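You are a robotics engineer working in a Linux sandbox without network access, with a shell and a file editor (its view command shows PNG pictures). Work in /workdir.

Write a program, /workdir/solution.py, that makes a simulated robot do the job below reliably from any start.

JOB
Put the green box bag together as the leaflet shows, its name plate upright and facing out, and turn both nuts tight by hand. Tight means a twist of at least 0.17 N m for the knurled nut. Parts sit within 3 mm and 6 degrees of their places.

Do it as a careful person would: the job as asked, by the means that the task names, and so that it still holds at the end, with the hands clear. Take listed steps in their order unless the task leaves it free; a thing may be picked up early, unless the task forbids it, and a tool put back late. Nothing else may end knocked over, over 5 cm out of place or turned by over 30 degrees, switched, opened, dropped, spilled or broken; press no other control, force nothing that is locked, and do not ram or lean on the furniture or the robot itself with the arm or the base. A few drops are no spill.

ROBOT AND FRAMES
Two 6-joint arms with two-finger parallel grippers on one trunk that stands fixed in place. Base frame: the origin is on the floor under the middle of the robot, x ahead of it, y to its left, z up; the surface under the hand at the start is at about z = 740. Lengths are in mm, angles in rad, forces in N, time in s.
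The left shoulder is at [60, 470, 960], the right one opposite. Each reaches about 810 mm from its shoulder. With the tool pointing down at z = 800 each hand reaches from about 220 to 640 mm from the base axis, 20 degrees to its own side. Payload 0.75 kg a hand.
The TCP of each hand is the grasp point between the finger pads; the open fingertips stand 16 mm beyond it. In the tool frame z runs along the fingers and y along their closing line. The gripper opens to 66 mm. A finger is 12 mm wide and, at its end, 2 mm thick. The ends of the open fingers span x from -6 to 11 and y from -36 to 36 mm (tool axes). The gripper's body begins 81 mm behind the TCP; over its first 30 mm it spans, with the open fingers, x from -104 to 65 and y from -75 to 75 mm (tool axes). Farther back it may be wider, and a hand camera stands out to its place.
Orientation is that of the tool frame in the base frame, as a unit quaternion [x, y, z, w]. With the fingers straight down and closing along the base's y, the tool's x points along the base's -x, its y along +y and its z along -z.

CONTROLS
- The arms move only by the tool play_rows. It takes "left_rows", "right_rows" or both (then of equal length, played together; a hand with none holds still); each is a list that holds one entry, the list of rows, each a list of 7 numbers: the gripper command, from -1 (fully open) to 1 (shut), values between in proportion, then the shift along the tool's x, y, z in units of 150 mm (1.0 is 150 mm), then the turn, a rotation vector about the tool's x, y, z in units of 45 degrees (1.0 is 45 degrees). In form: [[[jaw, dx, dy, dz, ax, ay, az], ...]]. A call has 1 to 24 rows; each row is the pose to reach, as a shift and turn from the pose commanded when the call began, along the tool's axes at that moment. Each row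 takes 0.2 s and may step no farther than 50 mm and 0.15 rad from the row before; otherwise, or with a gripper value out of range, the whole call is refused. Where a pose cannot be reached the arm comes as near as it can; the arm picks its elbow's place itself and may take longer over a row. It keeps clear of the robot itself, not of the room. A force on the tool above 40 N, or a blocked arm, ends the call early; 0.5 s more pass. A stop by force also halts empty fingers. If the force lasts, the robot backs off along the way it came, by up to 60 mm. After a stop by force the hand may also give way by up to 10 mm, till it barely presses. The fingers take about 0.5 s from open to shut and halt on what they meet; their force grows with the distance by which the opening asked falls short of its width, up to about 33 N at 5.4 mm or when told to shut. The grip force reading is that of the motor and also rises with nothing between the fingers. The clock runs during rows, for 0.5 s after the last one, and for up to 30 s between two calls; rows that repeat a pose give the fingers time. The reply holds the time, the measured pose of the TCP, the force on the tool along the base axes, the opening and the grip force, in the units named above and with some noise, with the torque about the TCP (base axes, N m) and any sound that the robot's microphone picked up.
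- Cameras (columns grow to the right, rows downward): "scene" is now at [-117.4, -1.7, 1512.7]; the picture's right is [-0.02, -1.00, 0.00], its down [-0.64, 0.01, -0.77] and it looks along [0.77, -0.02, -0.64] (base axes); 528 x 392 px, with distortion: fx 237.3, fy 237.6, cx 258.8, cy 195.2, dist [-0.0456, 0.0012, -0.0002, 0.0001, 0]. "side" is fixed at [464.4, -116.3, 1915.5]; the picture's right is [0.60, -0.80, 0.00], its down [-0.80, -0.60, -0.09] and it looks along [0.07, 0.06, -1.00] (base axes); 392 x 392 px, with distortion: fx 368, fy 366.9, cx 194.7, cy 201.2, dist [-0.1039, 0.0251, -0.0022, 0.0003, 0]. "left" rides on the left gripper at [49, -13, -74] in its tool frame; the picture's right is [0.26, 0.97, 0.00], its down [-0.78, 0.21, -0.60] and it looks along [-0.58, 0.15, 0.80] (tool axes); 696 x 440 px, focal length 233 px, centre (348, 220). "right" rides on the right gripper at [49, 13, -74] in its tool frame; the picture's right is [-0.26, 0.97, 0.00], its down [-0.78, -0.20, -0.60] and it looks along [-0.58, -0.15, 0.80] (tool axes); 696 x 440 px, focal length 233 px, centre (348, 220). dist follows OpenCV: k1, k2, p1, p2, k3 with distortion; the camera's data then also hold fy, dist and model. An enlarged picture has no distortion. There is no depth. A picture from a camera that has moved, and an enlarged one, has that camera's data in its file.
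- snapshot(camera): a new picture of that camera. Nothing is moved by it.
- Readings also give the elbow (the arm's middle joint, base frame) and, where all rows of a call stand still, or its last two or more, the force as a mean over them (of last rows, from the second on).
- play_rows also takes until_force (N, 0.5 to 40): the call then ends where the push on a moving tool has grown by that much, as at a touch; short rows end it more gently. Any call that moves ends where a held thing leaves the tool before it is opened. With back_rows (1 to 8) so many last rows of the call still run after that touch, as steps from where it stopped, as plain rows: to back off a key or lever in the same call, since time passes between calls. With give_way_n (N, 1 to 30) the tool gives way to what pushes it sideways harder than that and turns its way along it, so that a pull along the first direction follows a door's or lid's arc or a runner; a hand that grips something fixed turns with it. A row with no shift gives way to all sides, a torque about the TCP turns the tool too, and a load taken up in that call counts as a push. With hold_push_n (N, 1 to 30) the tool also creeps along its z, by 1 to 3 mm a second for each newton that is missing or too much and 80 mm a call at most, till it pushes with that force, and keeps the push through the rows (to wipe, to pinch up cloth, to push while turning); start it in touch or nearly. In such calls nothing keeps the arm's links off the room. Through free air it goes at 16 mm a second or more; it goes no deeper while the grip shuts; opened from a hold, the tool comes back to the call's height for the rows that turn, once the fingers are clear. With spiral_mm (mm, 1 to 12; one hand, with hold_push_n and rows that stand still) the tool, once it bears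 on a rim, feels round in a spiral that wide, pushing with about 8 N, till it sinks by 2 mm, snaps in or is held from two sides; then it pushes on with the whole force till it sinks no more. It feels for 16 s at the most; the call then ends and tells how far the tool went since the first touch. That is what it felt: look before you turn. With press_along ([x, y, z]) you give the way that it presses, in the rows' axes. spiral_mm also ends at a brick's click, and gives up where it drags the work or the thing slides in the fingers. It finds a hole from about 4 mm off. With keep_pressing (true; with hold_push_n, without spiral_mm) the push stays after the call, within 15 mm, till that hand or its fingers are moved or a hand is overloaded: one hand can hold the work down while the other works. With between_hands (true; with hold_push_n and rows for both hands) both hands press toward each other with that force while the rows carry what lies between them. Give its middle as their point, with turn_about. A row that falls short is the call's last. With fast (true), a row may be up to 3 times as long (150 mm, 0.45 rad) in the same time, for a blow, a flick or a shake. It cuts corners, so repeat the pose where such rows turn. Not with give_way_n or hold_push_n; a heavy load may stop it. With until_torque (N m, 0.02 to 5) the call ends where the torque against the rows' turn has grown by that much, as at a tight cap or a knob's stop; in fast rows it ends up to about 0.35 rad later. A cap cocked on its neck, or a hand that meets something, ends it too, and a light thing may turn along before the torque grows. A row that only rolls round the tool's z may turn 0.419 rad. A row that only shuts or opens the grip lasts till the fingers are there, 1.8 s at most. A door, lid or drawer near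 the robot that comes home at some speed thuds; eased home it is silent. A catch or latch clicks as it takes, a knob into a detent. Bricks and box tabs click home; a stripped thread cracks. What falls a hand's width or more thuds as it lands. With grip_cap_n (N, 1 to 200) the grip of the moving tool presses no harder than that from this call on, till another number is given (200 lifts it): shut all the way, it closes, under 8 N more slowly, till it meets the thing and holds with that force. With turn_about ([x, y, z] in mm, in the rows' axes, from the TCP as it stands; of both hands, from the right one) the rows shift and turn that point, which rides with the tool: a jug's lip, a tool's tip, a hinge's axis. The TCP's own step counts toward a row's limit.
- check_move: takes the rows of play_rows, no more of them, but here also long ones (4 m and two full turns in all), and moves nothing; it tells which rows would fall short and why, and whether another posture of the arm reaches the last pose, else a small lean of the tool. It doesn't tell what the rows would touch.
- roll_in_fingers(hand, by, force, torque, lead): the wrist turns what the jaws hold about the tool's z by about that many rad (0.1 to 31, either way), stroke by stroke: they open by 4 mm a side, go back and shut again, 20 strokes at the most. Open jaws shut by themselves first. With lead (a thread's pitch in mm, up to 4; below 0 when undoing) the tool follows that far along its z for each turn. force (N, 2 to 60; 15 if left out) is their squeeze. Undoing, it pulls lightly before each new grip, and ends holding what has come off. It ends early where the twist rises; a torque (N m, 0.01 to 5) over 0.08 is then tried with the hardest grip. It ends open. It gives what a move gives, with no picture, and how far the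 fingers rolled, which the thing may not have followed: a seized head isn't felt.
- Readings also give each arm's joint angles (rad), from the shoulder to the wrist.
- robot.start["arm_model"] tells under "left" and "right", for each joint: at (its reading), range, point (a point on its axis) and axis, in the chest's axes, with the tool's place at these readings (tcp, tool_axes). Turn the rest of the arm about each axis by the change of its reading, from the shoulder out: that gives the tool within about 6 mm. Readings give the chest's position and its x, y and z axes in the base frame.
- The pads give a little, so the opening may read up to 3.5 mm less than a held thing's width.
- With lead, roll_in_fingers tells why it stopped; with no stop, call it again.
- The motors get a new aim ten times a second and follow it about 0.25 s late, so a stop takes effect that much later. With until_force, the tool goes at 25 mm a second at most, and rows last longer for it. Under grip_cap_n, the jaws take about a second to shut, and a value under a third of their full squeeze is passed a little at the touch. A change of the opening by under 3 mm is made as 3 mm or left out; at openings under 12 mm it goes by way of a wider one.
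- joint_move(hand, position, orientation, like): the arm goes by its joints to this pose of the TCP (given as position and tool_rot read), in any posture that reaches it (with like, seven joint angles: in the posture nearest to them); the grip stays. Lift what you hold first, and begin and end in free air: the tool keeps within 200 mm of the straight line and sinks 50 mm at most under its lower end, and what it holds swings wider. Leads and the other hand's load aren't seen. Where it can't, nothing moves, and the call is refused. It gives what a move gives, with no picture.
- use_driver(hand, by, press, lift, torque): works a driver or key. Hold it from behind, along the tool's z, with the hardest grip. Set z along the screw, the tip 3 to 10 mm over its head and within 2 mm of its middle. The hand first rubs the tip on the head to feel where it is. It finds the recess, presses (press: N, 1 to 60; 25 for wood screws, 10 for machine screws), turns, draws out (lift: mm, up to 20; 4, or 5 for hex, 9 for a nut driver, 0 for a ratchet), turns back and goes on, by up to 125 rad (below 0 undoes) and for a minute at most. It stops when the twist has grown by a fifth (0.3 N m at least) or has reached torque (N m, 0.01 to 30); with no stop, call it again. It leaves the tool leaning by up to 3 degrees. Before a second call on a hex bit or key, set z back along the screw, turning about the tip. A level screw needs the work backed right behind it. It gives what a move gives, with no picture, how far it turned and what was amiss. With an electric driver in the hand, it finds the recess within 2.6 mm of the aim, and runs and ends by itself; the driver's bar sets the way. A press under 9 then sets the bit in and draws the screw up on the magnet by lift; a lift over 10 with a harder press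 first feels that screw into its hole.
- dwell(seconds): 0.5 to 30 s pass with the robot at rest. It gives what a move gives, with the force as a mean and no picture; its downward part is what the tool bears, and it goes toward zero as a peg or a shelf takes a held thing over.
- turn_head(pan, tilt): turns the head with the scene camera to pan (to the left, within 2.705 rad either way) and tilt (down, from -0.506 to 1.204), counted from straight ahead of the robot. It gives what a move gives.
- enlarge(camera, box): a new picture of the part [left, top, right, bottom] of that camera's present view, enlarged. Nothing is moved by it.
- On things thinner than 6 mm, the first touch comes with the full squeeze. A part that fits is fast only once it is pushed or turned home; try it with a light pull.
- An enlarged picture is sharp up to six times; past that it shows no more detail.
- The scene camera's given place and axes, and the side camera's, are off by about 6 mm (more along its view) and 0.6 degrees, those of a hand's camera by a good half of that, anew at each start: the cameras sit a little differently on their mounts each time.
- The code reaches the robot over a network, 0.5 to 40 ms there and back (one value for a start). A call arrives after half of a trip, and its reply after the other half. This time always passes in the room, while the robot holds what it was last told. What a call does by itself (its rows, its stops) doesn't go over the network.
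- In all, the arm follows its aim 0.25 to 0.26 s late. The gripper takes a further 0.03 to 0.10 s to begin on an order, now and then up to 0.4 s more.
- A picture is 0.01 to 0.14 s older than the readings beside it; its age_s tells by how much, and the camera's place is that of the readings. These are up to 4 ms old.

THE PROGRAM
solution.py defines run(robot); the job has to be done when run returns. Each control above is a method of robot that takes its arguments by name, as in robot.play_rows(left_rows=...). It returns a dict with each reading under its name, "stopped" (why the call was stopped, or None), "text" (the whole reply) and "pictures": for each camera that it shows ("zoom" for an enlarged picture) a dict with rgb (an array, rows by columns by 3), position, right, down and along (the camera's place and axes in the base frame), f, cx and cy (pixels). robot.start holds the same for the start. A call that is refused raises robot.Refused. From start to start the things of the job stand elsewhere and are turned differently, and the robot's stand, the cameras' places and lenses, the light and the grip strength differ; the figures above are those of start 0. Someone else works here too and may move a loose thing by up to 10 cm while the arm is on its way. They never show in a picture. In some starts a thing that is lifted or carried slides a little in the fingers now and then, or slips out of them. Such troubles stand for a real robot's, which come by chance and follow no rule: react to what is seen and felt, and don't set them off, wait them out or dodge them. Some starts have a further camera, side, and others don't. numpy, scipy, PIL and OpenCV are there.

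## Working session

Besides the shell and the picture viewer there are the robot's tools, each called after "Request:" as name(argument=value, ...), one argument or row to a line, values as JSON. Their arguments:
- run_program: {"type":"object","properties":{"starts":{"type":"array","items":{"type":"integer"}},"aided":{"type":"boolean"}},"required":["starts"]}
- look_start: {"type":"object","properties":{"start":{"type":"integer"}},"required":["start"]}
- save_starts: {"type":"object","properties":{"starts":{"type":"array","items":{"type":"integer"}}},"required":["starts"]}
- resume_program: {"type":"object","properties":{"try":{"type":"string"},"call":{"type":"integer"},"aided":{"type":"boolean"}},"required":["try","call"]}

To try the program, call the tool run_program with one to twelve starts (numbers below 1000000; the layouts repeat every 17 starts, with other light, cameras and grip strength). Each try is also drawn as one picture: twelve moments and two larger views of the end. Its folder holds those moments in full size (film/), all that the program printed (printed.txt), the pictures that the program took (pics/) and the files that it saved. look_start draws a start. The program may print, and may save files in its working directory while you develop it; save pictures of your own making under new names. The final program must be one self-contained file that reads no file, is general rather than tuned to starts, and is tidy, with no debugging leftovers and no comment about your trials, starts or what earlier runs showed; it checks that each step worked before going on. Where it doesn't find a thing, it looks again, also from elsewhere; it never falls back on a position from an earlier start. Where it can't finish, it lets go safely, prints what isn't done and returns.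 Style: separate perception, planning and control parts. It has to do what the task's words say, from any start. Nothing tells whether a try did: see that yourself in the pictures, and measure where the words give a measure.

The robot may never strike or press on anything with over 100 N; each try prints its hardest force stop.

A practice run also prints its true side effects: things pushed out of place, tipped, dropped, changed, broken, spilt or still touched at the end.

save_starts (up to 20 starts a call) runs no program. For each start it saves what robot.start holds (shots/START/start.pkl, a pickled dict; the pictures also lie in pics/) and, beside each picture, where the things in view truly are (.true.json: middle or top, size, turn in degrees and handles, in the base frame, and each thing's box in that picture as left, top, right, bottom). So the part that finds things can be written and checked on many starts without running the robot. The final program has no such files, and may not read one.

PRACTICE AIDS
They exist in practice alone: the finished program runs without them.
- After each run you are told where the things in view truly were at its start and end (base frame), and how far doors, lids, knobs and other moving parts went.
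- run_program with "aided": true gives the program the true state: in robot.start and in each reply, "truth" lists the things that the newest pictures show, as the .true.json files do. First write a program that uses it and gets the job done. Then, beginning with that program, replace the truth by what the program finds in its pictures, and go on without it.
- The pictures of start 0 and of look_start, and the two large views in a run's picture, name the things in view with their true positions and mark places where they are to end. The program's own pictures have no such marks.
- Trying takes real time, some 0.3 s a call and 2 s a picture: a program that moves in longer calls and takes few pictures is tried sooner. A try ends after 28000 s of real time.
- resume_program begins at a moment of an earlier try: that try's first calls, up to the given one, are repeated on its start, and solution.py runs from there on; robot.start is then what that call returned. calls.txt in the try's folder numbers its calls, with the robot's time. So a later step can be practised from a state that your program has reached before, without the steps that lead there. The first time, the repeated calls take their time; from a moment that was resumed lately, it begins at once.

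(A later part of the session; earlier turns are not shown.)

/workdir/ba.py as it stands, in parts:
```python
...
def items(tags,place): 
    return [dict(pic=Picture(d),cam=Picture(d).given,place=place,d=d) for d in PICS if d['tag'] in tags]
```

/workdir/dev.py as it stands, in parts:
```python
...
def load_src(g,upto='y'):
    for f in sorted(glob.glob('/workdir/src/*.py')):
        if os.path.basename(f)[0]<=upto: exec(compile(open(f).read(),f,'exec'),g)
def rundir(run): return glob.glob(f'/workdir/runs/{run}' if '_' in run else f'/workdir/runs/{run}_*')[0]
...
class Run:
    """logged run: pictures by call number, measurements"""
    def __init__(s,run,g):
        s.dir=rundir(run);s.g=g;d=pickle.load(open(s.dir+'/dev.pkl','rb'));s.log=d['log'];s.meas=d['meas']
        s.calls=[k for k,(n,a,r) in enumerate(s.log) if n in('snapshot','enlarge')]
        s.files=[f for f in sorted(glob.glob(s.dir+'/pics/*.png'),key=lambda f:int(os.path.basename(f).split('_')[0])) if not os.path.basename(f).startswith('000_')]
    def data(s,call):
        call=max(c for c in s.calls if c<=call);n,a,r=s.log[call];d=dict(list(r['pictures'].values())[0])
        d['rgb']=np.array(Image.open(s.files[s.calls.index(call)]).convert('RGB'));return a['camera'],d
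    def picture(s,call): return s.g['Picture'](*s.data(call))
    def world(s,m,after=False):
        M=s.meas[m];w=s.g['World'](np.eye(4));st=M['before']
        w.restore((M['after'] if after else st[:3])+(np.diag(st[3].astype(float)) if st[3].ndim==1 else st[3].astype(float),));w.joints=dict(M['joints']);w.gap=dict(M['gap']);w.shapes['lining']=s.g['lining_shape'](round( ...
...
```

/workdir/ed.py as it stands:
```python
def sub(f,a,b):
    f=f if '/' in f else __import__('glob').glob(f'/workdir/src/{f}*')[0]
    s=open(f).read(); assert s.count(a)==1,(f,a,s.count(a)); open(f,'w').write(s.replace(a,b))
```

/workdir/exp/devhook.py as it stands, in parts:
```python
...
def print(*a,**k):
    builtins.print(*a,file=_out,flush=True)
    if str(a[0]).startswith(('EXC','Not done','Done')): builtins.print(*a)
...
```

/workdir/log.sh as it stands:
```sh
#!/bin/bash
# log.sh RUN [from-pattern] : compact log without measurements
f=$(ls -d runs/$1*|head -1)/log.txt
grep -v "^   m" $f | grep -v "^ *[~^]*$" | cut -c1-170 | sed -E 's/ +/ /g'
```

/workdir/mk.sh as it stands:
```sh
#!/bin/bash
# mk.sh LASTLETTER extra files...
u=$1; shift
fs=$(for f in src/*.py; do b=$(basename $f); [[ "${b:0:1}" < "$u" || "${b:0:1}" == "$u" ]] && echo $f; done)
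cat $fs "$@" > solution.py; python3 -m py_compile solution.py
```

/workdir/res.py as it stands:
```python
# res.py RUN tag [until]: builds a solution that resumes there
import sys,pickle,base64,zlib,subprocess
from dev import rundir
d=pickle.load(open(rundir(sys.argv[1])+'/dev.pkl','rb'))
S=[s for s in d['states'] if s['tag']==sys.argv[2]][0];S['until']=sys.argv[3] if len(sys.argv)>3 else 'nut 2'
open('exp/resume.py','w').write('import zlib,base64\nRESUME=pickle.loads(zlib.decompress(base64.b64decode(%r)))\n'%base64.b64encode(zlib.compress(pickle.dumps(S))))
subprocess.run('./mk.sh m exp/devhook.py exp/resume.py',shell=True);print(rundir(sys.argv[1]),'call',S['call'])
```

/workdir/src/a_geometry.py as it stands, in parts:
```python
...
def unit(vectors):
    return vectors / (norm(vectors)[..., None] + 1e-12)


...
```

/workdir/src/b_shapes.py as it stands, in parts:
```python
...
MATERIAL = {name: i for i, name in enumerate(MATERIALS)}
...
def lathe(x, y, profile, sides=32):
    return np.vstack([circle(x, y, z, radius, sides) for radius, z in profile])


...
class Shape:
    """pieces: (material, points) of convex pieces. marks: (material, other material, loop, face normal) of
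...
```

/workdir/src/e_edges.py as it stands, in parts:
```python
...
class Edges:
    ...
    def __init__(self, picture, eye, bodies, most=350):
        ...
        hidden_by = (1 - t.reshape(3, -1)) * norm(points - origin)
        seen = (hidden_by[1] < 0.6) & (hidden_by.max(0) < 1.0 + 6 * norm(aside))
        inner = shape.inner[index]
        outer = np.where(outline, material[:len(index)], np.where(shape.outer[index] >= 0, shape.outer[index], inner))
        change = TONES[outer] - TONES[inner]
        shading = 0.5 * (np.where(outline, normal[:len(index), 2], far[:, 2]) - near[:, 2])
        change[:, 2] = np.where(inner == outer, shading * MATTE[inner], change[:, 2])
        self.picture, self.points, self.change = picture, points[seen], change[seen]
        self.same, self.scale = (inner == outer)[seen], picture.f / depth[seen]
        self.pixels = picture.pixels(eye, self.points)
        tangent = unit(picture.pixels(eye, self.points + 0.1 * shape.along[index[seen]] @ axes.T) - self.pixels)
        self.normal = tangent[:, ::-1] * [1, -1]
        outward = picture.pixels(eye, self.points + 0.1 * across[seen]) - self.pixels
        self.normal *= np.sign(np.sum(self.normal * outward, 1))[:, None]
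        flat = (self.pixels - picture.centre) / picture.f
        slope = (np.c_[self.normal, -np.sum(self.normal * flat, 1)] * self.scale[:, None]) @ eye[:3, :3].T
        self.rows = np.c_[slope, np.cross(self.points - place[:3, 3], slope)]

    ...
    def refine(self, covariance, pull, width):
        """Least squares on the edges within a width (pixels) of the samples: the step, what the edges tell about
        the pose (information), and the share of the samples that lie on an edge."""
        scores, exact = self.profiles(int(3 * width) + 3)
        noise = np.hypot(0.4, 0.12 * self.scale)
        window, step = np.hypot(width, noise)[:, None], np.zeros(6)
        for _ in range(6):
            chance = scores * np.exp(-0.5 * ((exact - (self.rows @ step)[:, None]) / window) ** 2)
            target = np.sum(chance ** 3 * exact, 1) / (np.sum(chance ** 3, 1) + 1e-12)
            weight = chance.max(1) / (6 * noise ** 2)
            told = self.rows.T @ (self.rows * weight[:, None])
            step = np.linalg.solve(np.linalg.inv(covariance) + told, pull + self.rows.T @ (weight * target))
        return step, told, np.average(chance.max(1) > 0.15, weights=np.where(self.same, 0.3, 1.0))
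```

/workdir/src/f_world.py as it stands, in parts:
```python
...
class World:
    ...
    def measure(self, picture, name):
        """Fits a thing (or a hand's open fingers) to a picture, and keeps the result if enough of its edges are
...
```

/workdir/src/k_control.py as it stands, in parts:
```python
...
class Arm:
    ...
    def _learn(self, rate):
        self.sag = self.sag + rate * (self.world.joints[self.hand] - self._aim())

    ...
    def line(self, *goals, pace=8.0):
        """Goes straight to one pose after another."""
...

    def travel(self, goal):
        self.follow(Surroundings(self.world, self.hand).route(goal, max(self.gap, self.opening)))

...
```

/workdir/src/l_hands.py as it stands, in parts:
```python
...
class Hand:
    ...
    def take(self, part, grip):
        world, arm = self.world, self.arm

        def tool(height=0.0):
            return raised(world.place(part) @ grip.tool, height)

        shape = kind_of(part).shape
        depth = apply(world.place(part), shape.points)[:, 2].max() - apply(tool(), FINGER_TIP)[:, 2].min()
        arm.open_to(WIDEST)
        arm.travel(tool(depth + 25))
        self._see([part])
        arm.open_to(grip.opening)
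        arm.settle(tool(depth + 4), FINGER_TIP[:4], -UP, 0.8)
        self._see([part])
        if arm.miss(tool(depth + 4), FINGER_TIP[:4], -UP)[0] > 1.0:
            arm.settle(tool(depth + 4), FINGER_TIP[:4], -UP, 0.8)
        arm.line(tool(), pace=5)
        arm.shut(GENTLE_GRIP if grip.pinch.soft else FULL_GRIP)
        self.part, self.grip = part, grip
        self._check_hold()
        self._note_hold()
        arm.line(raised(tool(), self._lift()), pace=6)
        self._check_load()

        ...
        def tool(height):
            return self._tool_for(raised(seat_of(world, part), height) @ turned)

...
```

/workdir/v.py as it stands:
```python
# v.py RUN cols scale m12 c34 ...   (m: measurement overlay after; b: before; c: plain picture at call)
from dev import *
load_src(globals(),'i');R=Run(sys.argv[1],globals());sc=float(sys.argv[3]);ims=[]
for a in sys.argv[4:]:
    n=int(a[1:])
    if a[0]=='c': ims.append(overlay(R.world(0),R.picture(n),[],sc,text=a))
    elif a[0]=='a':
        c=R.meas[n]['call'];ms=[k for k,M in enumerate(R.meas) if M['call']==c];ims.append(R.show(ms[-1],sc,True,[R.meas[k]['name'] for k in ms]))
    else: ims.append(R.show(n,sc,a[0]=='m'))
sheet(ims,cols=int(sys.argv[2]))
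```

View /workdir/pics/m.png

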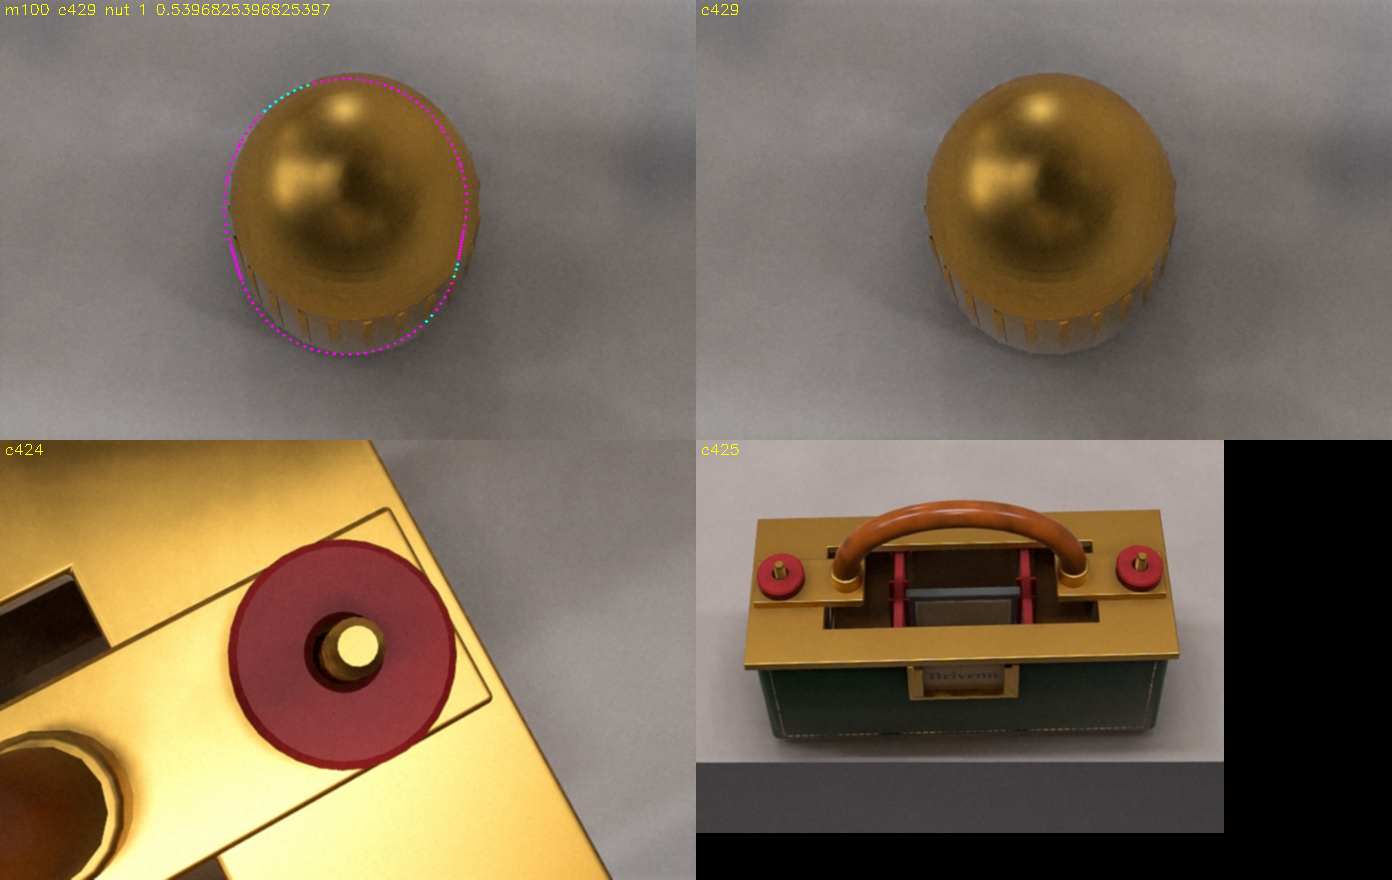

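```bash
cd /workdir && cat t11.py; python3 t11.py 019 392 404;  python3 t11.py 019 358 369
```

```text
from dev import *
load_src(globals(),'d')
np.set_printoptions(precision=1,suppress=True,linewidth=170)
d=pickle.load(open(glob.glob(f'/workdir/runs/{sys.argv[1]}*')[0]+'/dev.pkl','rb'))
for p in d['play']:
    if int(sys.argv[2])<=p['call']<=int(sys.argv[3]):
        c=p['commands'];h=p['hand'];e=step_between(forward(h,c[-1]),forward(h,p['q']))
        print(p['call'],p['by'][:6],len(c),'q-c',((p['q']-c[-1])*1000).round().astype(int),''.join('+' if x>0 else '-' for x in p['side']),'cart',e[:3],(e[3:]*1000).round().astype(int),'clock',d['log'][p['call']][2]['clock'])
392 follow 47 q-c [ 1  6 16 -1  4 -7] ++---+ cart [ -5.9  -1.6 -10.2] [-13  23   8] clock 739.6
394 open_t 3 q-c [ 1  9 14 -5  0  2] ++---+ cart [ -4.7  -2.2 -10.8] [-12  19   0] clock 741.0
395 settle 10 q-c [-2  1 17 -7 -5 -1] ++++-+ cart [-2.6 -3.8 -6.3] [-12   9   1] clock 743.5
396 settle 10 q-c [-3  6 17 -4 -2 -2] ++++-+ cart [ -4.   -4.7 -10.2] [-12  18   0] clock 746.0
397 settle 10 q-c [-1  6  9 -8  0  2] ++++-+ cart [-2.5 -3.4 -7.4] [-12  12  -1] clock 748.6
398 settle 10 q-c [-2  5 21 -9 -6  4] ++++-+ cart [ -4.   -4.5 -10.3] [-13  16  -3] clock 751.2
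399 settle 10 q-c [-2  5 14 -6 -2 -3] ++++-+ cart [-3.1 -3.9 -8.4] [-13  13   2] clock 753.7
401 follow 5 q-c [-1  1 23 -1 -7 -6] ++-+-+ cart [-4.4 -3.  -8.7] [-10  15   5] clock 755.3
402 shut 5 q-c [-1  1 23 -1 -7 -6] ++-+-+ cart [-4.4 -2.9 -8.7] [-10  15   5] clock 757.1
403 follow 8 q-c [ -2  37  19  -7 -13   7] +-+++- cart [ -6.7  -5.5 -30.3] [-20  38  -6] clock 759.2
359 open_t 3 q-c [-1 13 -2  2 11 -4] ++++-- cart [-2.4  2.5 -9.1] [14 16 -2] clock 676.4
360 settle 10 q-c [-3  8 12  2  8 -9] ++-+-+ cart [ -3.1   5.8 -11.2] [22 18 -4] clock 679.0
361 settle 10 q-c [-4 11  3 -4 11 -5] ++-+-+ cart [ -1.4   5.4 -10.3] [22 14 -2] clock 681.5
362 settle 10 q-c [-3  8 13 -7 10  0] ++-+-+ cart [ -3.1   6.5 -11.6] [26 18  0] clock 684.0
363 settle 10 q-c [-1  9 12 -5 11 -1] ++-+-+ cart [ -4.2   5.3 -12.1] [25 20 -2] clock 686.5
364 settle 10 q-c [-1  9 12 -9  7  6] ++-+-+ cart [ -3.4   5.3 -11.6] [23 17  2] clock 689.1
366 follow 5 q-c [ 0  3 12 -4  4  4] ++-+-- cart [-3.3  3.2 -7.3] [14 13  1] clock 690.7
367 shut 5 q-c [-1  4 12  0  3  3] ++-+-- cart [-2.8  3.7 -7.7] [12 15  4] clock 692.4
368 follow 8 q-c [ 1 46  3 -3 -6  0] +-+++- cart [ -5.1   4.7 -31.7] [31 29 -1] clock 694.5
```

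```bash
cd /workdir && head -2 runs/019*/calls.txt; tail -2 runs/019*/calls.txt; python3 - <<'E'
from ed import sub
sub('e','''        self.same, self.scale = (inner == outer)[seen], picture.f / depth[seen]
''','''        self.same, self.scale = (inner == outer)[seen], picture.f / depth[seen]
        mirroring = (inner == MATERIAL["brass"]) & shape.sharp[index] & (np.sum(near * unit(origin - points), 1) < 0.5)
        self.faint = self.same | mirroring[seen]
''')
sub('e','weights=np.where(self.same, 0.3, 1.0)','weights=np.where(self.faint, 0.25, 1.0)')
sub('k','''    def travel(self, goal):''','''    def sink(self, goal):
        """Goes straight down to a pose, and makes up for it where the joints stop a little short."""
        self.line(goal, pace=5)
        for _ in range(2):
            if 1.2 < self.tool[2, 3] - goal[2, 3] < 6:
                self._learn(0.8)
                self.line(goal, pace=5)

    def travel(self, goal):''')
sub('l','arm.line(tool(), pace=5)','arm.sink(tool())')
E
python3 - <<'E'
from dev import *
load_src(globals(),'i');R=Run('019',globals())
for m,M in enumerate(R.meas):
    if M['name'] in('nut 1','plate'):
        w=R.world(m);print(m,M['name'],round(M['share'],2),w.measure(R.picture(M['call']),M['name']))
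E
python3 res.py 019 "nut 1"
```

```text
1 1.2 s turn_head
2 1.2 s snapshot
428 804.5 s play_rows
429 804.5 s enlarge
0 plate 0.87 0.925
1 plate 0.85 0.9378531073446328
2 plate 0.96 0.9372197309417041
5 plate 0.96 0.981651376146789
8 plate 0.98 0.9863013698630136
11 plate 0.68 0.8669724770642202
12 plate 0.67 0.8545454545454545
13 plate 0.65 0.8294117647058824
16 plate 0.93 0.9507389162561576
18 plate 0.45 0.60062893081761
20 plate 0.96 1.0
100 nut 1 0.54 0.8883248730964467
101 nut 1 0.53 0.8984771573604061
102 nut 1 0.53 0.9086294416243654
/workdir/runs/019_start5 call 425
```

Request:
resume_program(
  try="019_start5",
  call=425,
)

```text
start 5: the program ran to its end; ended at 1332 s after 94 calls; force stops 0; side effects: none; picture: runs/020_start5/film.png
truly, at the start (base frame, mm): bag lining middle [608.0, 251.0, 788.0], turned 93.0 degrees; divider middle [469.0, 488.0, 791.0], turned -82.0 degrees; divider middle [478.0, 421.0, 791.0], turned -82.0 degrees; mirror panel middle [488.0, 350.0, 790.0], turned -82.0 degrees; name plate middle [497.0, 282.0, 762.0], turned -82.0 degrees; bag rim middle [485.0, -254.0, 757.0], turned -107.0 degrees; bag handle middle [618.0, -158.0, 776.0], turned -79.0 degrees; leather washer middle [685.0, -225.0, 744.0], turned -77.0 degrees; leather washer middle [557.0, -4.0, 744.0], turned -163.0 degrees; knurled nut middle [481.0, 215.0, 751.0], turned 162.0 degrees; knurled nut middle [328.0, 242.0, 751.0], turned -159.0 degrees; box bag middle [466.0, 50.0, 807.0], turned -90.0 degrees; panel holder middle [483.0, 387.0, 752.0], turned -82.0 degrees
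truly, at the end (base frame, mm): bag lining middle [251.0, 4.0, 797.0], turned -94.0 degrees; divider middle [253.0, 39.0, 798.0], turned -4.0 degrees; divider middle [248.0, -29.0, 798.0], turned -4.0 degrees; mirror panel middle [251.0, 5.0, 797.0], turned -94.0 degrees; name plate middle [212.0, 7.0, 826.0], turned -94.0 degrees; bag rim middle [250.0, 4.0, 848.0], turned 86.0 degrees; bag handle middle [251.0, 4.0, 887.0], turned 86.0 degrees; leather washer middle [244.0, -91.0, 861.0], turned -109.0 degrees; leather washer middle [257.0, 98.0, 861.0], turned 157.0 degrees; knurled nut middle [243.0, -91.0, 876.0], turned -8.0 degrees; knurled nut middle [257.0, 98.0, 878.0], turned 29.0 degrees
```

```bash
cd /workdir; ./log.sh 020 | cut -c1-400 | head -120
```

```text
 settle c430-434 0s True miss [0.22 0.71] sag [-0. 16. 4. 1. 4. -0.]
 take c425-439 1s nut 1 left lean 0 gap 22.1 off [ 0.73 0.01 -2.01 -0.31 0.62 0.04]
 settle c442-449 0s True miss [0.45 0.13] sag [-0. 18. 4. 2. 3. -1.]
nut at [ 0.07 -0.24 8.13]
clock: 907.9
left_position: [266.9, 113.8, 882.0]
left_tool_rot: [0.976, -0.218, -0.009, -0.005]
left_ft_force: [-1.5, 1.9, 0.3]
left_mean force: [-0.86, 1.99, -1.34]
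left_moment: [-0.12, -0.04, -0.04]
left_finger_gap: 35.5
left_grip_force: 0.2
left_joint angles: [1.04, 0.325, 0.0, 1.745, 0.007, 1.091, -2.545]
left_elbow: [137.1, 338.9, 1225.0]
right_position: [197.1, -619.1, 1055.0]
right_tool_rot: [0.147, 0.989, -0.006, 0.008]
right_ft_force: [0.5, -0.5, 0.0]
right_mean force: [-0.09, 0.02, 0.02]
right_moment: [0.01, 0.01, -0.04]
right_finger_gap: 65.6
right_grip_force: 0.0
right_joint angles: [-0.827, -0.534, 0.0, 2.084, 0.0, 1.573, -0.532]
right_elbow: [-9.0, -394.8, 1249.1]
chest position: [0.0, 0.1, 959.9]
chest axes: [[1.0, 0.0, 0.0], [0.0, 1.0, 0.0], [0.0, 0.0, 1.0]]
head pan, tilt: [0.0, 0.799]
fingers rolled: 18.326
strokes: 7
nut at [-3.07 2.49 1.91]
clock: 972.7
left_position: [268.9, 117.9, 873.3]
left_tool_rot: [0.631, 0.775, -0.002, -0.015]
left_ft_force: [-0.8, 2.2, 0.1]
left_mean force: [-1.07, 2.22, -0.25]
left_moment: [-0.06, -0.01, -0.01]
left_finger_gap: 55.7
left_grip_force: 0.0
left_joint angles: [1.028, 0.337, 0.0, 1.759, 0.016, 1.073, -0.347]
left_elbow: [140.1, 337.1, 1223.0]
right_position: [197.1, -619.0, 1055.0]
right_tool_rot: [0.147, 0.989, -0.006, 0.008]
right_ft_force: [0.4, -0.3, 0.1]
right_mean force: [0.0, 0.25, -0.37]
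right_moment: [-0.01, 0.03, 0.0]
right_finger_gap: 65.6
right_grip_force: 0.1
right_joint angles: [-0.827, -0.534, 0.0, 2.084, 0.0, 1.573, -0.532]
right_elbow: [-9.0, -394.8, 1249.1]
chest position: [0.0, 0.1, 959.9]
chest axes: [[1.0, 0.0, 0.0], [0.0, 1.0, 0.0], [0.0, 0.0, 1.0]]
head pan, tilt: [0.0, 0.799]
fingers rolled: 8.831
strokes: 6
nut at [-9.93 2.43 -6.83]
 STOP 455 roll_in_fingers the grip shut on nothing
clock: 988.8
left_position: [270.6, 117.4, 873.5]
left_tool_rot: [0.787, 0.617, -0.002, -0.011]
left_ft_force: [-1.4, 0.7, 0.3]
left_mean force: [-0.38, 1.23, 0.65]
left_moment: [0.01, 0.05, -0.01]
left_finger_gap: 0.0
left_grip_force: 25.9
left_joint angles: [1.03, 0.337, 0.0, 1.758, 0.005, 1.068, -0.785]
left_elbow: [140.1, 337.1, 1223.0]
right_position: [197.1, -619.0, 1055.0]
right_tool_rot: [0.147, 0.989, -0.006, 0.008]
right_ft_force: [-0.1, -0.2, 0.2]
right_mean force: [-0.19, -0.16, -0.16]
right_moment: [-0.03, 0.01, 0.0]
right_finger_gap: 65.6
right_grip_force: 0.0
right_joint angles: [-0.827, -0.534, 0.0, 2.084, 0.0, 1.573, -0.532]
right_elbow: [-9.0, -394.8, 1249.1]
chest position: [0.0, 0.1, 959.9]
chest axes: [[1.0, 0.0, 0.0], [0.0, 1.0, 0.0], [0.0, 0.0, 1.0]]
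head pan, tilt: [0.0, 0.799]
fingers rolled: 0.314
strokes: 1
stopped: the grip shut on nothing
nut at [-9.3 5.12 -6.61]
 screw_on c439-458 1s 
seen {'nut 1', 'bag'}
== fit c425-462 2s ('nut 1',) t=735 clock 1000.7 [-0.12 -0.22 3.41 -0.04 0.12 0. ]
 settle c467-470 0s True miss [0.21 0.23] sag [-1. 30. 7. 4. -3. 2.]
 take c462-475 1s nut 2 left lean 20 gap 22.7 off [ 2.58 -0.09 -2.69 -0.15 -0.65 -0.05]
 settle c478-479 0s True miss [0.75 0.04] sag [-1. 31. 9. 4. -1. -1.]
 set_down c475-484 1s 
 settle c491-494 0s True miss [0.49 0.62] sag [-1. 15. 18. -1. -6. -1.]
 take c486-499 1s nut 2 right lean 0 gap 23.4 off [-1.35 0.07 -1.19 0.74 -0.2 -0.04]
 settle c502-506 0s True miss [0.21 0.07] sag [-1. 16. 10. 0. -0. 1.]
nut at [-0.58 -0.7 7.51]
clock: 1173.0
left_position: [195.9, 617.3, 1056.1]
left_tool_rot: [-0.149, 0.989, 0.017, 0.007]
left_ft_force: [0.1, 0.0, -1.1]
left_mean force: [0.05, -0.02, 0.18]
left_moment: [-0.01, 0.0, 0.03]
left_finger_gap: 65.9
left_grip_force: 0.0
left_joint angles: [-0.808, -0.55, 0.0, 2.091, -0.017, 1.567, -0.51]
left_elbow: [-13.0, 393.0, 1247.0]
right_position: [253.6, -95.3, 883.5]
right_tool_rot: [0.662, 0.749, -0.021, -0.006]
right_ft_force: [-1.5, -2.4, -0.7]
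right_mean force: [-1.38, -2.36, -0.6]
right_moment: [0.01, -0.05, -0.01]
right_finger_gap: 35.8
right_grip_force: 0.0
right_joint angles: [1.084, 0.363, 0.0, 1.681, 0.024, 1.136, 2.519]
right_elbow: [136.2, -327.0, 1218.8]
chest position: [0.0, 0.1, 959.9]
chest axes: [[1.0, 0.0, 0.0], [0.0, 1.0, 0.0], [0.0, 0.0, 1.0]]
head pan, tilt: [0.0, 0.799]
fingers rolled: 18.151
strokes: 7
nut at [-3.23 -4.01 1.91]
 STOP 511 roll_in_fingers the force on the tool changed by as much as was asked; the commanded pose is now the measured one
clock: 1248.1
left_position: [195.9, 617.3, 1056.2]
```

```bash
cd /workdir && python3 - <<'E'
from dev import *
d=pickle.load(open(rundir('020')+'/dev.pkl','rb'))
for k,(n,a,r) in enumerate(d['log']):
    if n=='roll_in_fingers':
        print(k,a,list(r.keys()));print(r['text']);break
E
```

```text
453 {'hand': 'left', 'by': 25.0, 'force': 15, 'torque': 0.26, 'lead': 1.0} ['stopped', 'text', 'clock', 'left_position', 'left_tool_rot', 'left_ft_force', 'left_mean force', 'left_moment', 'left_finger_gap', 'left_grip_force', 'left_joint angles', 'left_elbow', 'right_position', 'right_tool_rot', 'right_ft_force', 'right_mean force', 'right_moment', 'right_finger_gap', 'right_grip_force', 'right_joint angles', 'right_elbow', 'chest position', 'chest axes', 'head pan, tilt', 'fingers rolled', 'strokes', 'pictures']
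clock: 907.9
left_position: [266.9, 113.8, 882.0]
left_tool_rot: [0.976, -0.218, -0.009, -0.005]
left_ft_force: [-1.5, 1.9, 0.3]
left_mean force: [-0.86, 1.99, -1.34]
left_moment: [-0.12, -0.04, -0.04]
left_finger_gap: 35.5
left_grip_force: 0.2
left_joint angles: [1.04, 0.325, 0.0, 1.745, 0.007, 1.091, -2.545]
left_elbow: [137.1, 338.9, 1225.0]
right_position: [197.1, -619.1, 1055.0]
right_tool_rot: [0.147, 0.989, -0.006, 0.008]
right_ft_force: [0.5, -0.5, 0.0]
right_mean force: [-0.09, 0.02, 0.02]
right_moment: [0.01, 0.01, -0.04]
right_finger_gap: 65.6
right_grip_force: 0.0
right_joint angles: [-0.827, -0.534, 0.0, 2.084, 0.0, 1.573, -0.532]
right_elbow: [-9.0, -394.8, 1249.1]
chest position: [0.0, 0.1, 959.9]
chest axes: [[1.0, 0.0, 0.0], [0.0, 1.0, 0.0], [0.0, 0.0, 1.0]]
head pan, tilt: [0.0, 0.799]
fingers rolled: 18.326
strokes: 7
```

```bash
cd /workdir && cat > t12.py <<'E'
from dev import *
d=pickle.load(open(rundir(sys.argv[1])+'/dev.pkl','rb'))
for k,(n,a,r) in enumerate(d['log']):
    if n=='roll_in_fingers':
        h=a['hand'];p=d['log'][k-1][2]
        print(k,{x:round(v,2) for x,v in a.items() if x!='hand'},'dt',round(r['clock']-p.get('clock',0)),'pos',np.array(r[h+'_position']),'q6',p.get(h+'_joint angles',[0])[-1],r[h+'_joint angles'][-1],'gap',r[h+'_finger_gap'],'F',np.array(r[h+'_mean force']),{x:v for x,v in r.items() if not x.startswith(('left','right','chest','head','text','clock','pictures')) and v})
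E
python3 t12.py 020; ./log.sh 020 | grep -E "nut at|== fit"
```

```text
453 {'by': 25.0, 'force': 15, 'torque': 0.26, 'lead': 1.0} dt 61 pos [266.9 113.8 882. ] q6 0.026 -2.545 gap 35.5 F [-0.86  1.99 -1.34] {'fingers rolled': 18.326, 'strokes': 7}
454 {'by': 25.0, 'force': 15, 'torque': 0.26, 'lead': 1.0} dt 65 pos [268.9 117.9 873.3] q6 -2.545 -0.347 gap 55.7 F [-1.07  2.22 -0.25] {'fingers rolled': 8.831, 'strokes': 6}
455 {'by': 25.0, 'force': 15, 'torque': 0.26, 'lead': 1.0} dt 16 pos [270.6 117.4 873.5] q6 -0.347 -0.785 gap 0.0 F [-0.38  1.23  0.65] {'stopped': 'the grip shut on nothing', 'fingers rolled': 0.314, 'strokes': 1}
510 {'by': 25.0, 'force': 15, 'torque': 0.26, 'lead': 1.0} dt 60 pos [253.6 -95.3 883.5] q6 0.113 2.519 gap 35.8 F [-1.38 -2.36 -0.6 ] {'fingers rolled': 18.151, 'strokes': 7}
nut at [ 0.07 -0.24 8.13]
nut at [-3.07 2.49 1.91]
nut at [-9.93 2.43 -6.83]
nut at [-9.3 5.12 -6.61]
== fit c425-462 2s ('nut 1',) t=735 clock 1000.7 [-0.12 -0.22 3.41 -0.04 0.12 0. ]
nut at [-0.58 -0.7 7.51]
nut at [-3.23 -4.01 1.91]
nut at [-1.55 -6.1 14.45]
nut at [ -3.71 -11.75 2.7 ]
== fit c462-519 22s ('nut 2',) t=1165 clock 1331.6 [0.02 0. 0.76 0.02 0.05 0. ]Traceback (most recent call last):
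  File "/workdir/t12.py", line 6, in <module>
    print(k,{x:round(v,2) for x,v in a.items() if x!='hand'},'dt',round(r['clock']-p.get('clock',0)),'pos',np.array(r[h+'_position']),'q6',p.get(h+'_joint angles',[0])[-1],r[h+'_joint angles'][-1],'gap',r[h+'_finger_gap'],'F',np.array(r[h+'_mean force']),{x:v for x,v in r.items() if not x.startswith(('left','right','chest','head','text','clock','pictures')) and v})
                                                                                                                                                                                                                                           ~^^^^^^^^^^^^^^^^^
KeyError: 'right_mean force'
```

View /workdir/runs/020_start5/film.png

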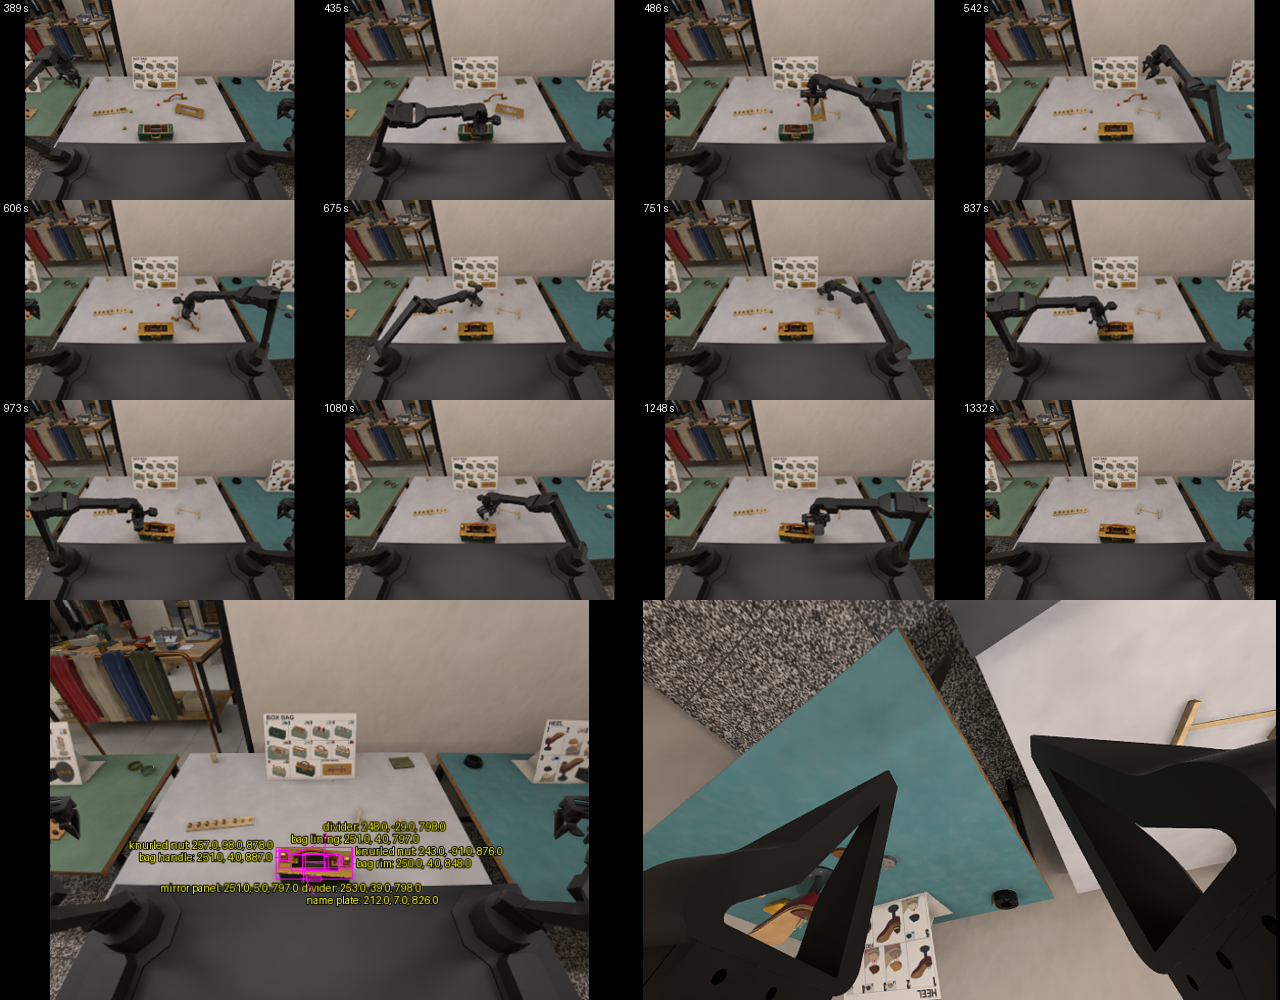

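```bash
cd /workdir && sed -i "s/np.array(r\[h+'_mean force'\])/np.array(r[h+'_ft_force']),'M',np.array(r[h+'_moment'])/" t12.py && python3 t12.py 020; grep -E "^   m" runs/020*/log.txt | tail -42 | grep -E "nut|bag" | cut -c1-80; ls runs/020_start5/film
```

```text
453 {'by': 25.0, 'force': 15, 'torque': 0.26, 'lead': 1.0} dt 61 pos [266.9 113.8 882. ] q6 0.026 -2.545 gap 35.5 F [-1.5  1.9  0.3] M [-0.12 -0.04 -0.04] {'fingers rolled': 18.326, 'strokes': 7}
454 {'by': 25.0, 'force': 15, 'torque': 0.26, 'lead': 1.0} dt 65 pos [268.9 117.9 873.3] q6 -2.545 -0.347 gap 55.7 F [-0.8  2.2  0.1] M [-0.06 -0.01 -0.01] {'fingers rolled': 8.831, 'strokes': 6}
455 {'by': 25.0, 'force': 15, 'torque': 0.26, 'lead': 1.0} dt 16 pos [270.6 117.4 873.5] q6 -0.347 -0.785 gap 0.0 F [-1.4  0.7  0.3] M [ 0.01  0.05 -0.01] {'stopped': 'the grip shut on nothing', 'fingers rolled': 0.314, 'strokes': 1}
510 {'by': 25.0, 'force': 15, 'torque': 0.26, 'lead': 1.0} dt 60 pos [253.6 -95.3 883.5] q6 0.113 2.519 gap 35.8 F [-1.5 -2.4 -0.7] M [ 0.01 -0.05 -0.01] {'fingers rolled': 18.151, 'strokes': 7}
511 {'by': 25.0, 'force': 15, 'torque': 0.26, 'lead': 1.0} dt 75 pos [251.4 -97.  896. ] q6 2.519 -2.03 gap 65.9 F [ 0.1 -1.5 -0.7] M [ 0.08 -0.06  0.07] {'stopped': 'the force on the tool changed by as much as was asked; the commanded pose is now the measured one', 'fingers rolled': 9.599, 'strokes': 4}
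512 {'by': 25.0, 'force': 15, 'torque': 0.26, 'lead': 1.0} dt 72 pos [246.1 -94.4 884.3] q6 -2.03 2.519 gap 65.9 F [-1.3 -2.4  0.9] M [0.   0.01 0.  ] {'fingers rolled': 11.013, 'strokes': 5}
   m12 c442 left f469 nut 1 0.81 -0.2 0.0 -0.1 -0.2 2.5 -0.0
   m13 c450 scene f1396 bag 1.00 0.0 0.0 -0.0 0.0 -0.0 -0.0
   m14 c451 left f440 nut 1 0.68 -0.0 0.0 0.0 0.0 0.3 0.0
   m15 c451 left f440 nut 1 0.68 -0.1 0.0 0.1 0.1 1.0 0.0
   m16 c451 left f440 nut 1 0.72 -0.2 0.0 -0.6 -0.6 4.2 -0.0
   m17 c459 left f905 bag 0.00 0.0 0.0 0.0 0.0 0.0 0.0
   m18 c459 left f905 bag 0.94 14.3 -0.5 0.2 0.0 -0.1 1.1
   m19 c459 left f905 nut 1 0.88 0.0 0.7 4.4 -0.1 -0.0 -1.1
   m20 c462 scene f1396 bag 1.00 -0.1 -6.1 -0.0 0.0 0.0 -3.8
   m21 c462 scene f1396 nut 1 0.95 0.1 -0.4 -0.8 0.0 0.1 0.1
   m22 c466 left f1237 nut 2 0.72 -0.4 -0.3 0.0 -0.0 0.0 -0.0
   m23 c466 left f1237 nut 2 0.75 -0.9 -0.5 0.1 -0.0 -0.0 -0.0
   m24 c466 left f1237 nut 2 0.74 -0.9 -0.5 0.2 -0.0 -0.0 -0.0
   m25 c471 left f1169 nut 2 0.65 -0.1 0.2 0.2 0.0 0.0 0.0
   m26 c471 left f1169 nut 2 0.66 -0.1 0.2 0.2 0.0 0.0 -0.0
   m27 c471 left f1169 nut 2 0.76 -0.3 0.2 0.5 0.0 -0.0 -0.0
   m28 c475 left f753 nut 2 0.93 0.4 0.9 1.4 -0.3 -0.0 -0.0
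   m29 c478 left f875 nut 2 0.98 -0.0 -0.0 0.1 -0.1 -0.0 0.0
   m30 c484 left f844 nut 2 1.00 0.1 0.0 1.0 0.1 -0.0 0.0
   m31 c490 right f1234 nut 2 0.69 -0.4 0.4 0.3 0.0 0.0 0.1
   m32 c490 right f1234 nut 2 0.67 -0.6 0.5 0.1 -0.0 0.0 0.0
   m33 c490 right f1234 nut 2 0.70 -0.6 0.4 0.2 -0.0 0.0 0.1
   m34 c495 right f1138 nut 2 0.75 0.1 0.0 0.1 0.0 -0.0 -0.0
   m35 c495 right f1138 nut 2 0.75 0.1 0.0 0.2 0.0 -0.0 0.0
   m36 c495 right f1138 nut 2 0.75 0.1 -0.0 0.2 0.0 -0.0 0.0
   m37 c499 right f823 nut 2 0.69 0.2 -0.1 0.0 0.7 -0.2 0.0
   m38 c499 right f823 nut 2 0.73 0.3 0.1 0.0 1.8 -0.4 0.0
   m39 c499 right f823 nut 2 0.77 0.3 0.2 -0.2 2.4 -1.4 0.0
   m40 c501 scene f1396 bag 0.98 -0.0 -0.0 -0.0 0.0 0.0 0.0
   m41 c502 right f520 bag 0.86 -0.0 0.1 0.0 0.0 -0.0 0.0
   m42 c502 right f520 nut 2 0.75 0.2 0.0 0.5 -0.2 -0.2 0.0
   m43 c502 right f520 nut 2 0.70 0.4 0.0 1.0 -0.3 -0.5 0.0
   m44 c502 right f520 nut 2 0.71 0.5 0.0 1.0 -0.4 -0.9 0.0
   m45 c507 scene f1396 bag 0.97 -0.0 -0.0 -0.0 0.0 0.0 0.0
   m46 c508 right f505 bag 0.91 -0.1 0.1 -0.0 0.0 -0.0 0.0
   m47 c508 right f505 nut 2 0.75 0.1 -0.0 0.2 -0.1 -0.2 0.0
   m48 c508 right f505 nut 2 0.72 0.3 -0.0 0.7 -0.3 -0.7 0.0
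   m49 c508 right f505 nut 2 0.71 0.4 -0.1 0.6 -0.5 -1.1 0.0
   m50 c516 right f950 nut 2 0.08 0.0 0.0 0.0 0.0 0.0 0.0
   m51 c519 scene f1396 bag 0.24 0.0 0.0 0.0 0.0 0.0 0.0
   m52 c519 scene f1396 bag 0.99 -4.0 -9.9 -0.0 0.0 0.0 -2.0
   m53 c519 scene f1396 nut 2 0.91 0.0 0.0 0.8 0.0 0.0 0.0
00_389s.png
01_435s.png
02_486s.png
03_542s.png
04_606s.png
05_675s.png
06_751s.png
07_837s.png
08_973s.png
09_1080s.png
10_1248s.png
11_1332s.png
```

```bash
cd /workdir && python3 v.py 020 3 0.75 m25 m34 m37 m42 m14 m19
```

```text
(no output)
```

View /workdir/pics/m.png

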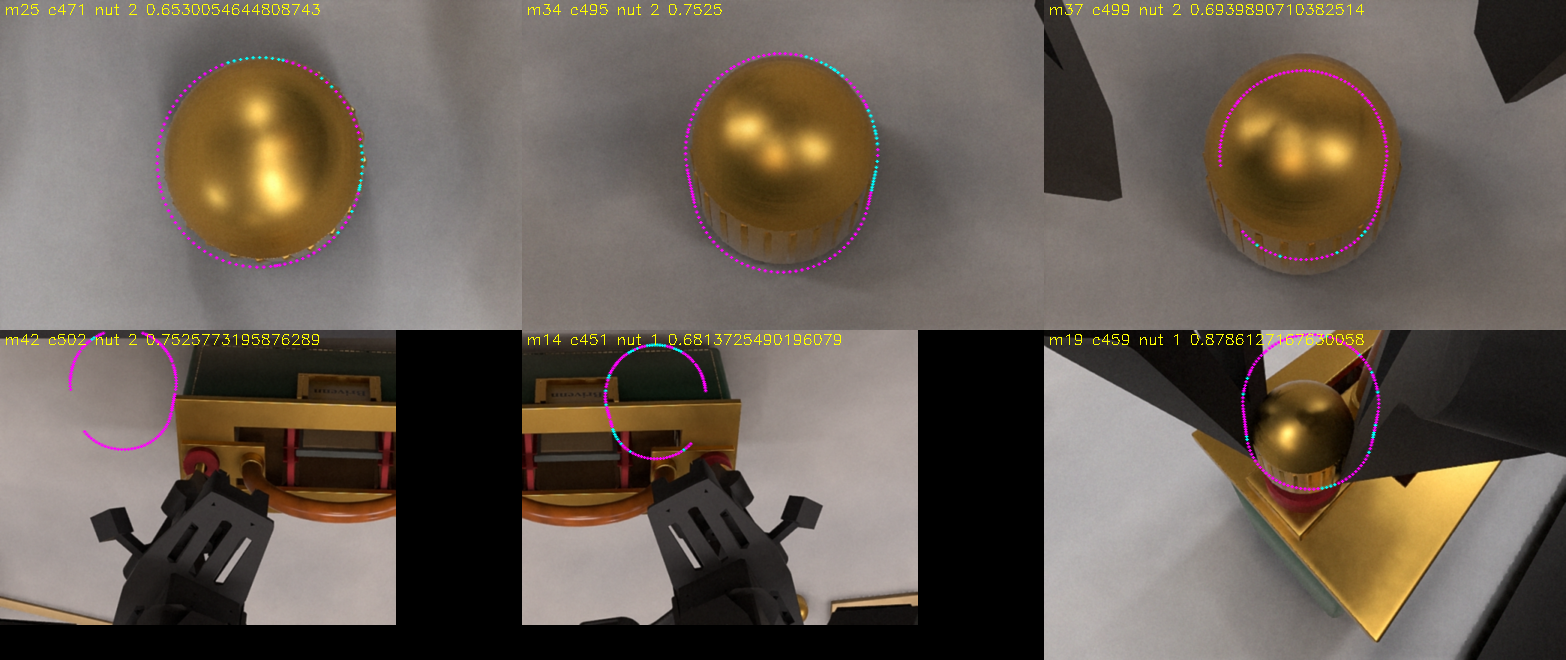

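```bash
cd /workdir && python3 - <<'E'
from ed import sub
sub('./dev.py','''startswith('000_')]
''','''startswith('000_')]
        s.files=s.files[len(s.files)-len(s.calls):]
''')
E
python3 v.py 020 3 0.75 m25 m34 m37 m42 m14 m19
```

```text
(no output)
```

View /workdir/pics/m.png

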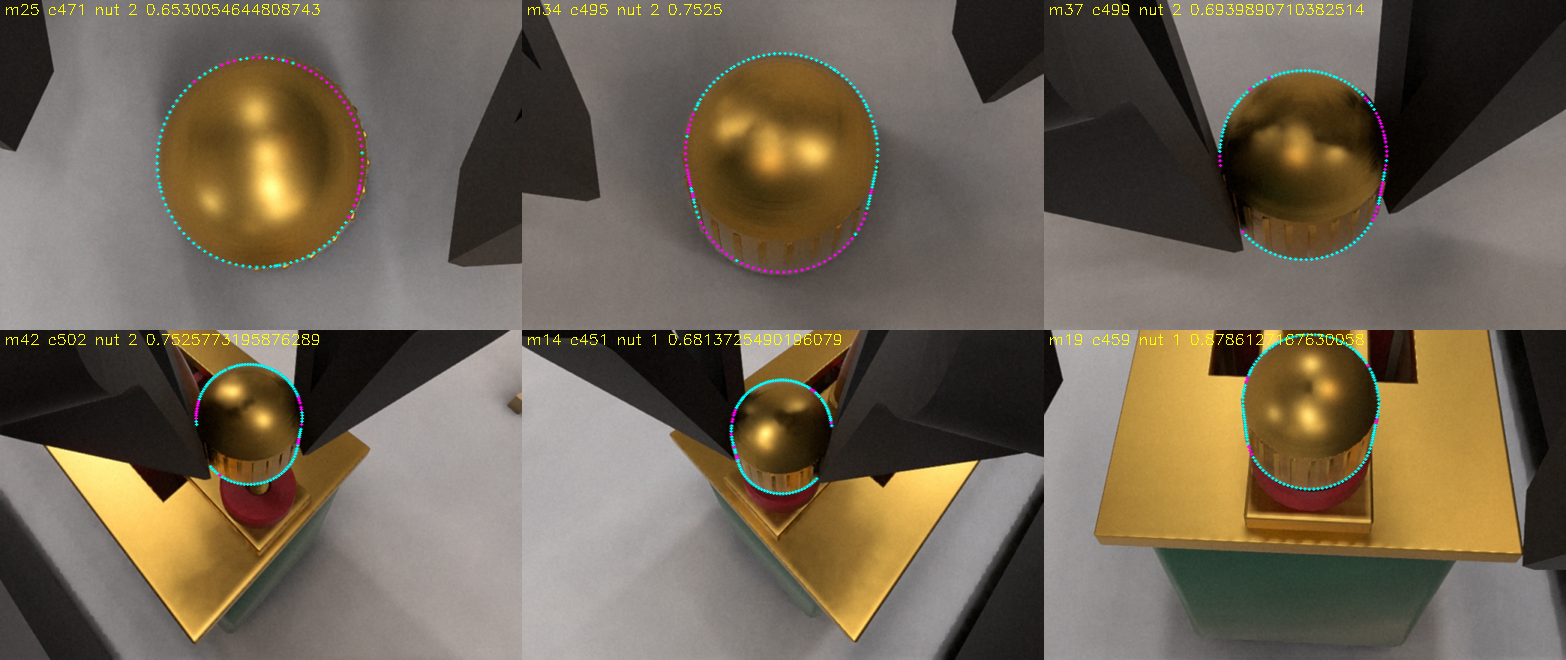

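```bash
cd /workdir && python3 - <<'E'
from ed import sub
sub('e','''        mirroring = (inner == MATERIAL["brass"]) & shape.sharp[index] & (np.sum(near * unit(origin - points), 1) < 0.5)
        self.faint = self.same | mirroring[seen]
''','''        grazed = shape.sharp[index] & (np.sum(near * unit(origin - points), 1) < 0.5)
        self.faint = self.same | ((inner == MATERIAL["brass"]) & (grazed | (outer == MATERIAL["black"])))[seen]
''')
from dev import *
load_src(globals(),'i');R=Run('020',globals())
ms=[m for m,M in enumerate(R.meas) if M['name'].startswith('nut') and (m==0 or R.meas[m-1]['name']!=M['name'] or R.meas[m-1]['call']!=M['call']) and M['share']>.3]
P={m:R.picture(R.meas[m]['call']) for m in ms}
print(ms)
for Rc,zc,Rd,H in [(12.5,12,12.3,10.5),(12.5,12,12.5,11),(12.7,12,12.7,11),(12.5,13,12.5,10),(12.7,13,12.7,10),(12.7,12,12.7,10.3),(12.85,12,12.5,11),(12.7,11,12.7,12)]:
    sh=Shape([("brass", lathe(0,0,[(Rc,0),(Rc,zc)]+[(Rd*np.cos(a),zc+H*np.sin(a)) for a in np.linspace(.15,1.45,9)],48))],grain=1)
    out=[]
    for m in ms:
        w=R.world(m);n=R.meas[m]['name'];w.shapes[n]=sh;out.append(w.measure(P[m],n) or 0)
    print(Rc,zc,Rd,H,np.array(out),np.mean(out).round(3))
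E
```

```text
[0, 3, 6, 10, 14, 19, 21, 22, 25, 28, 29, 30, 31, 34, 37, 42, 47, 53]
12.5 12 12.3 10.5 [0.88 0.92 0.8  0.83 0.81 0.9  0.97 0.96 1.   0.98 0.99 1.   0.91 0.91 0.84 0.8  0.81 0.92] 0.901
12.5 12 12.5 11 [0.89 0.91 0.85 0.86 0.79 0.86 0.95 0.94 0.99 0.98 0.98 1.   0.89 0.9  0.88 0.82 0.85 0.95] 0.905
12.7 12 12.7 11 [0.91 0.92 0.86 0.85 0.74 0.93 0.94 0.95 0.98 0.98 0.94 1.   0.9  0.9  0.88 0.77 0.79 0.89] 0.896
12.5 13 12.5 10 [0.88 0.91 0.87 0.84 0.73 0.8  0.89 0.97 0.98 0.98 0.97 1.   0.89 0.92 0.85 0.81 0.83 0.93] 0.893
12.7 13 12.7 10 [0.91 0.91 0.83 0.75 0.64 0.89 0.9  0.97 0.98 0.98 0.54 1.   0.89 0.91 0.86 0.79 0.79 0.84] 0.855
12.7 12 12.7 10.3 [0.9  0.92 0.89 0.84 0.76 0.92 0.96 0.96 0.98 0.98 0.95 1.   0.92 0.91 0.89 0.79 0.79 0.97] 0.907
12.85 12 12.5 11 [0.92 0.93 0.86 0.88 0.83 0.96 0.9  0.96 1.   0.98 0.89 1.   0.93 0.94 0.84 0.77 0.85 0.91] 0.908
12.7 11 12.7 12 [0.92 0.92 0.8  0.85 0.79 0.93 0.97 0.95 1.   0.98 0.97 1.   0.92 0.93 0.86 0.8  0.8  0.95] 0.907
```

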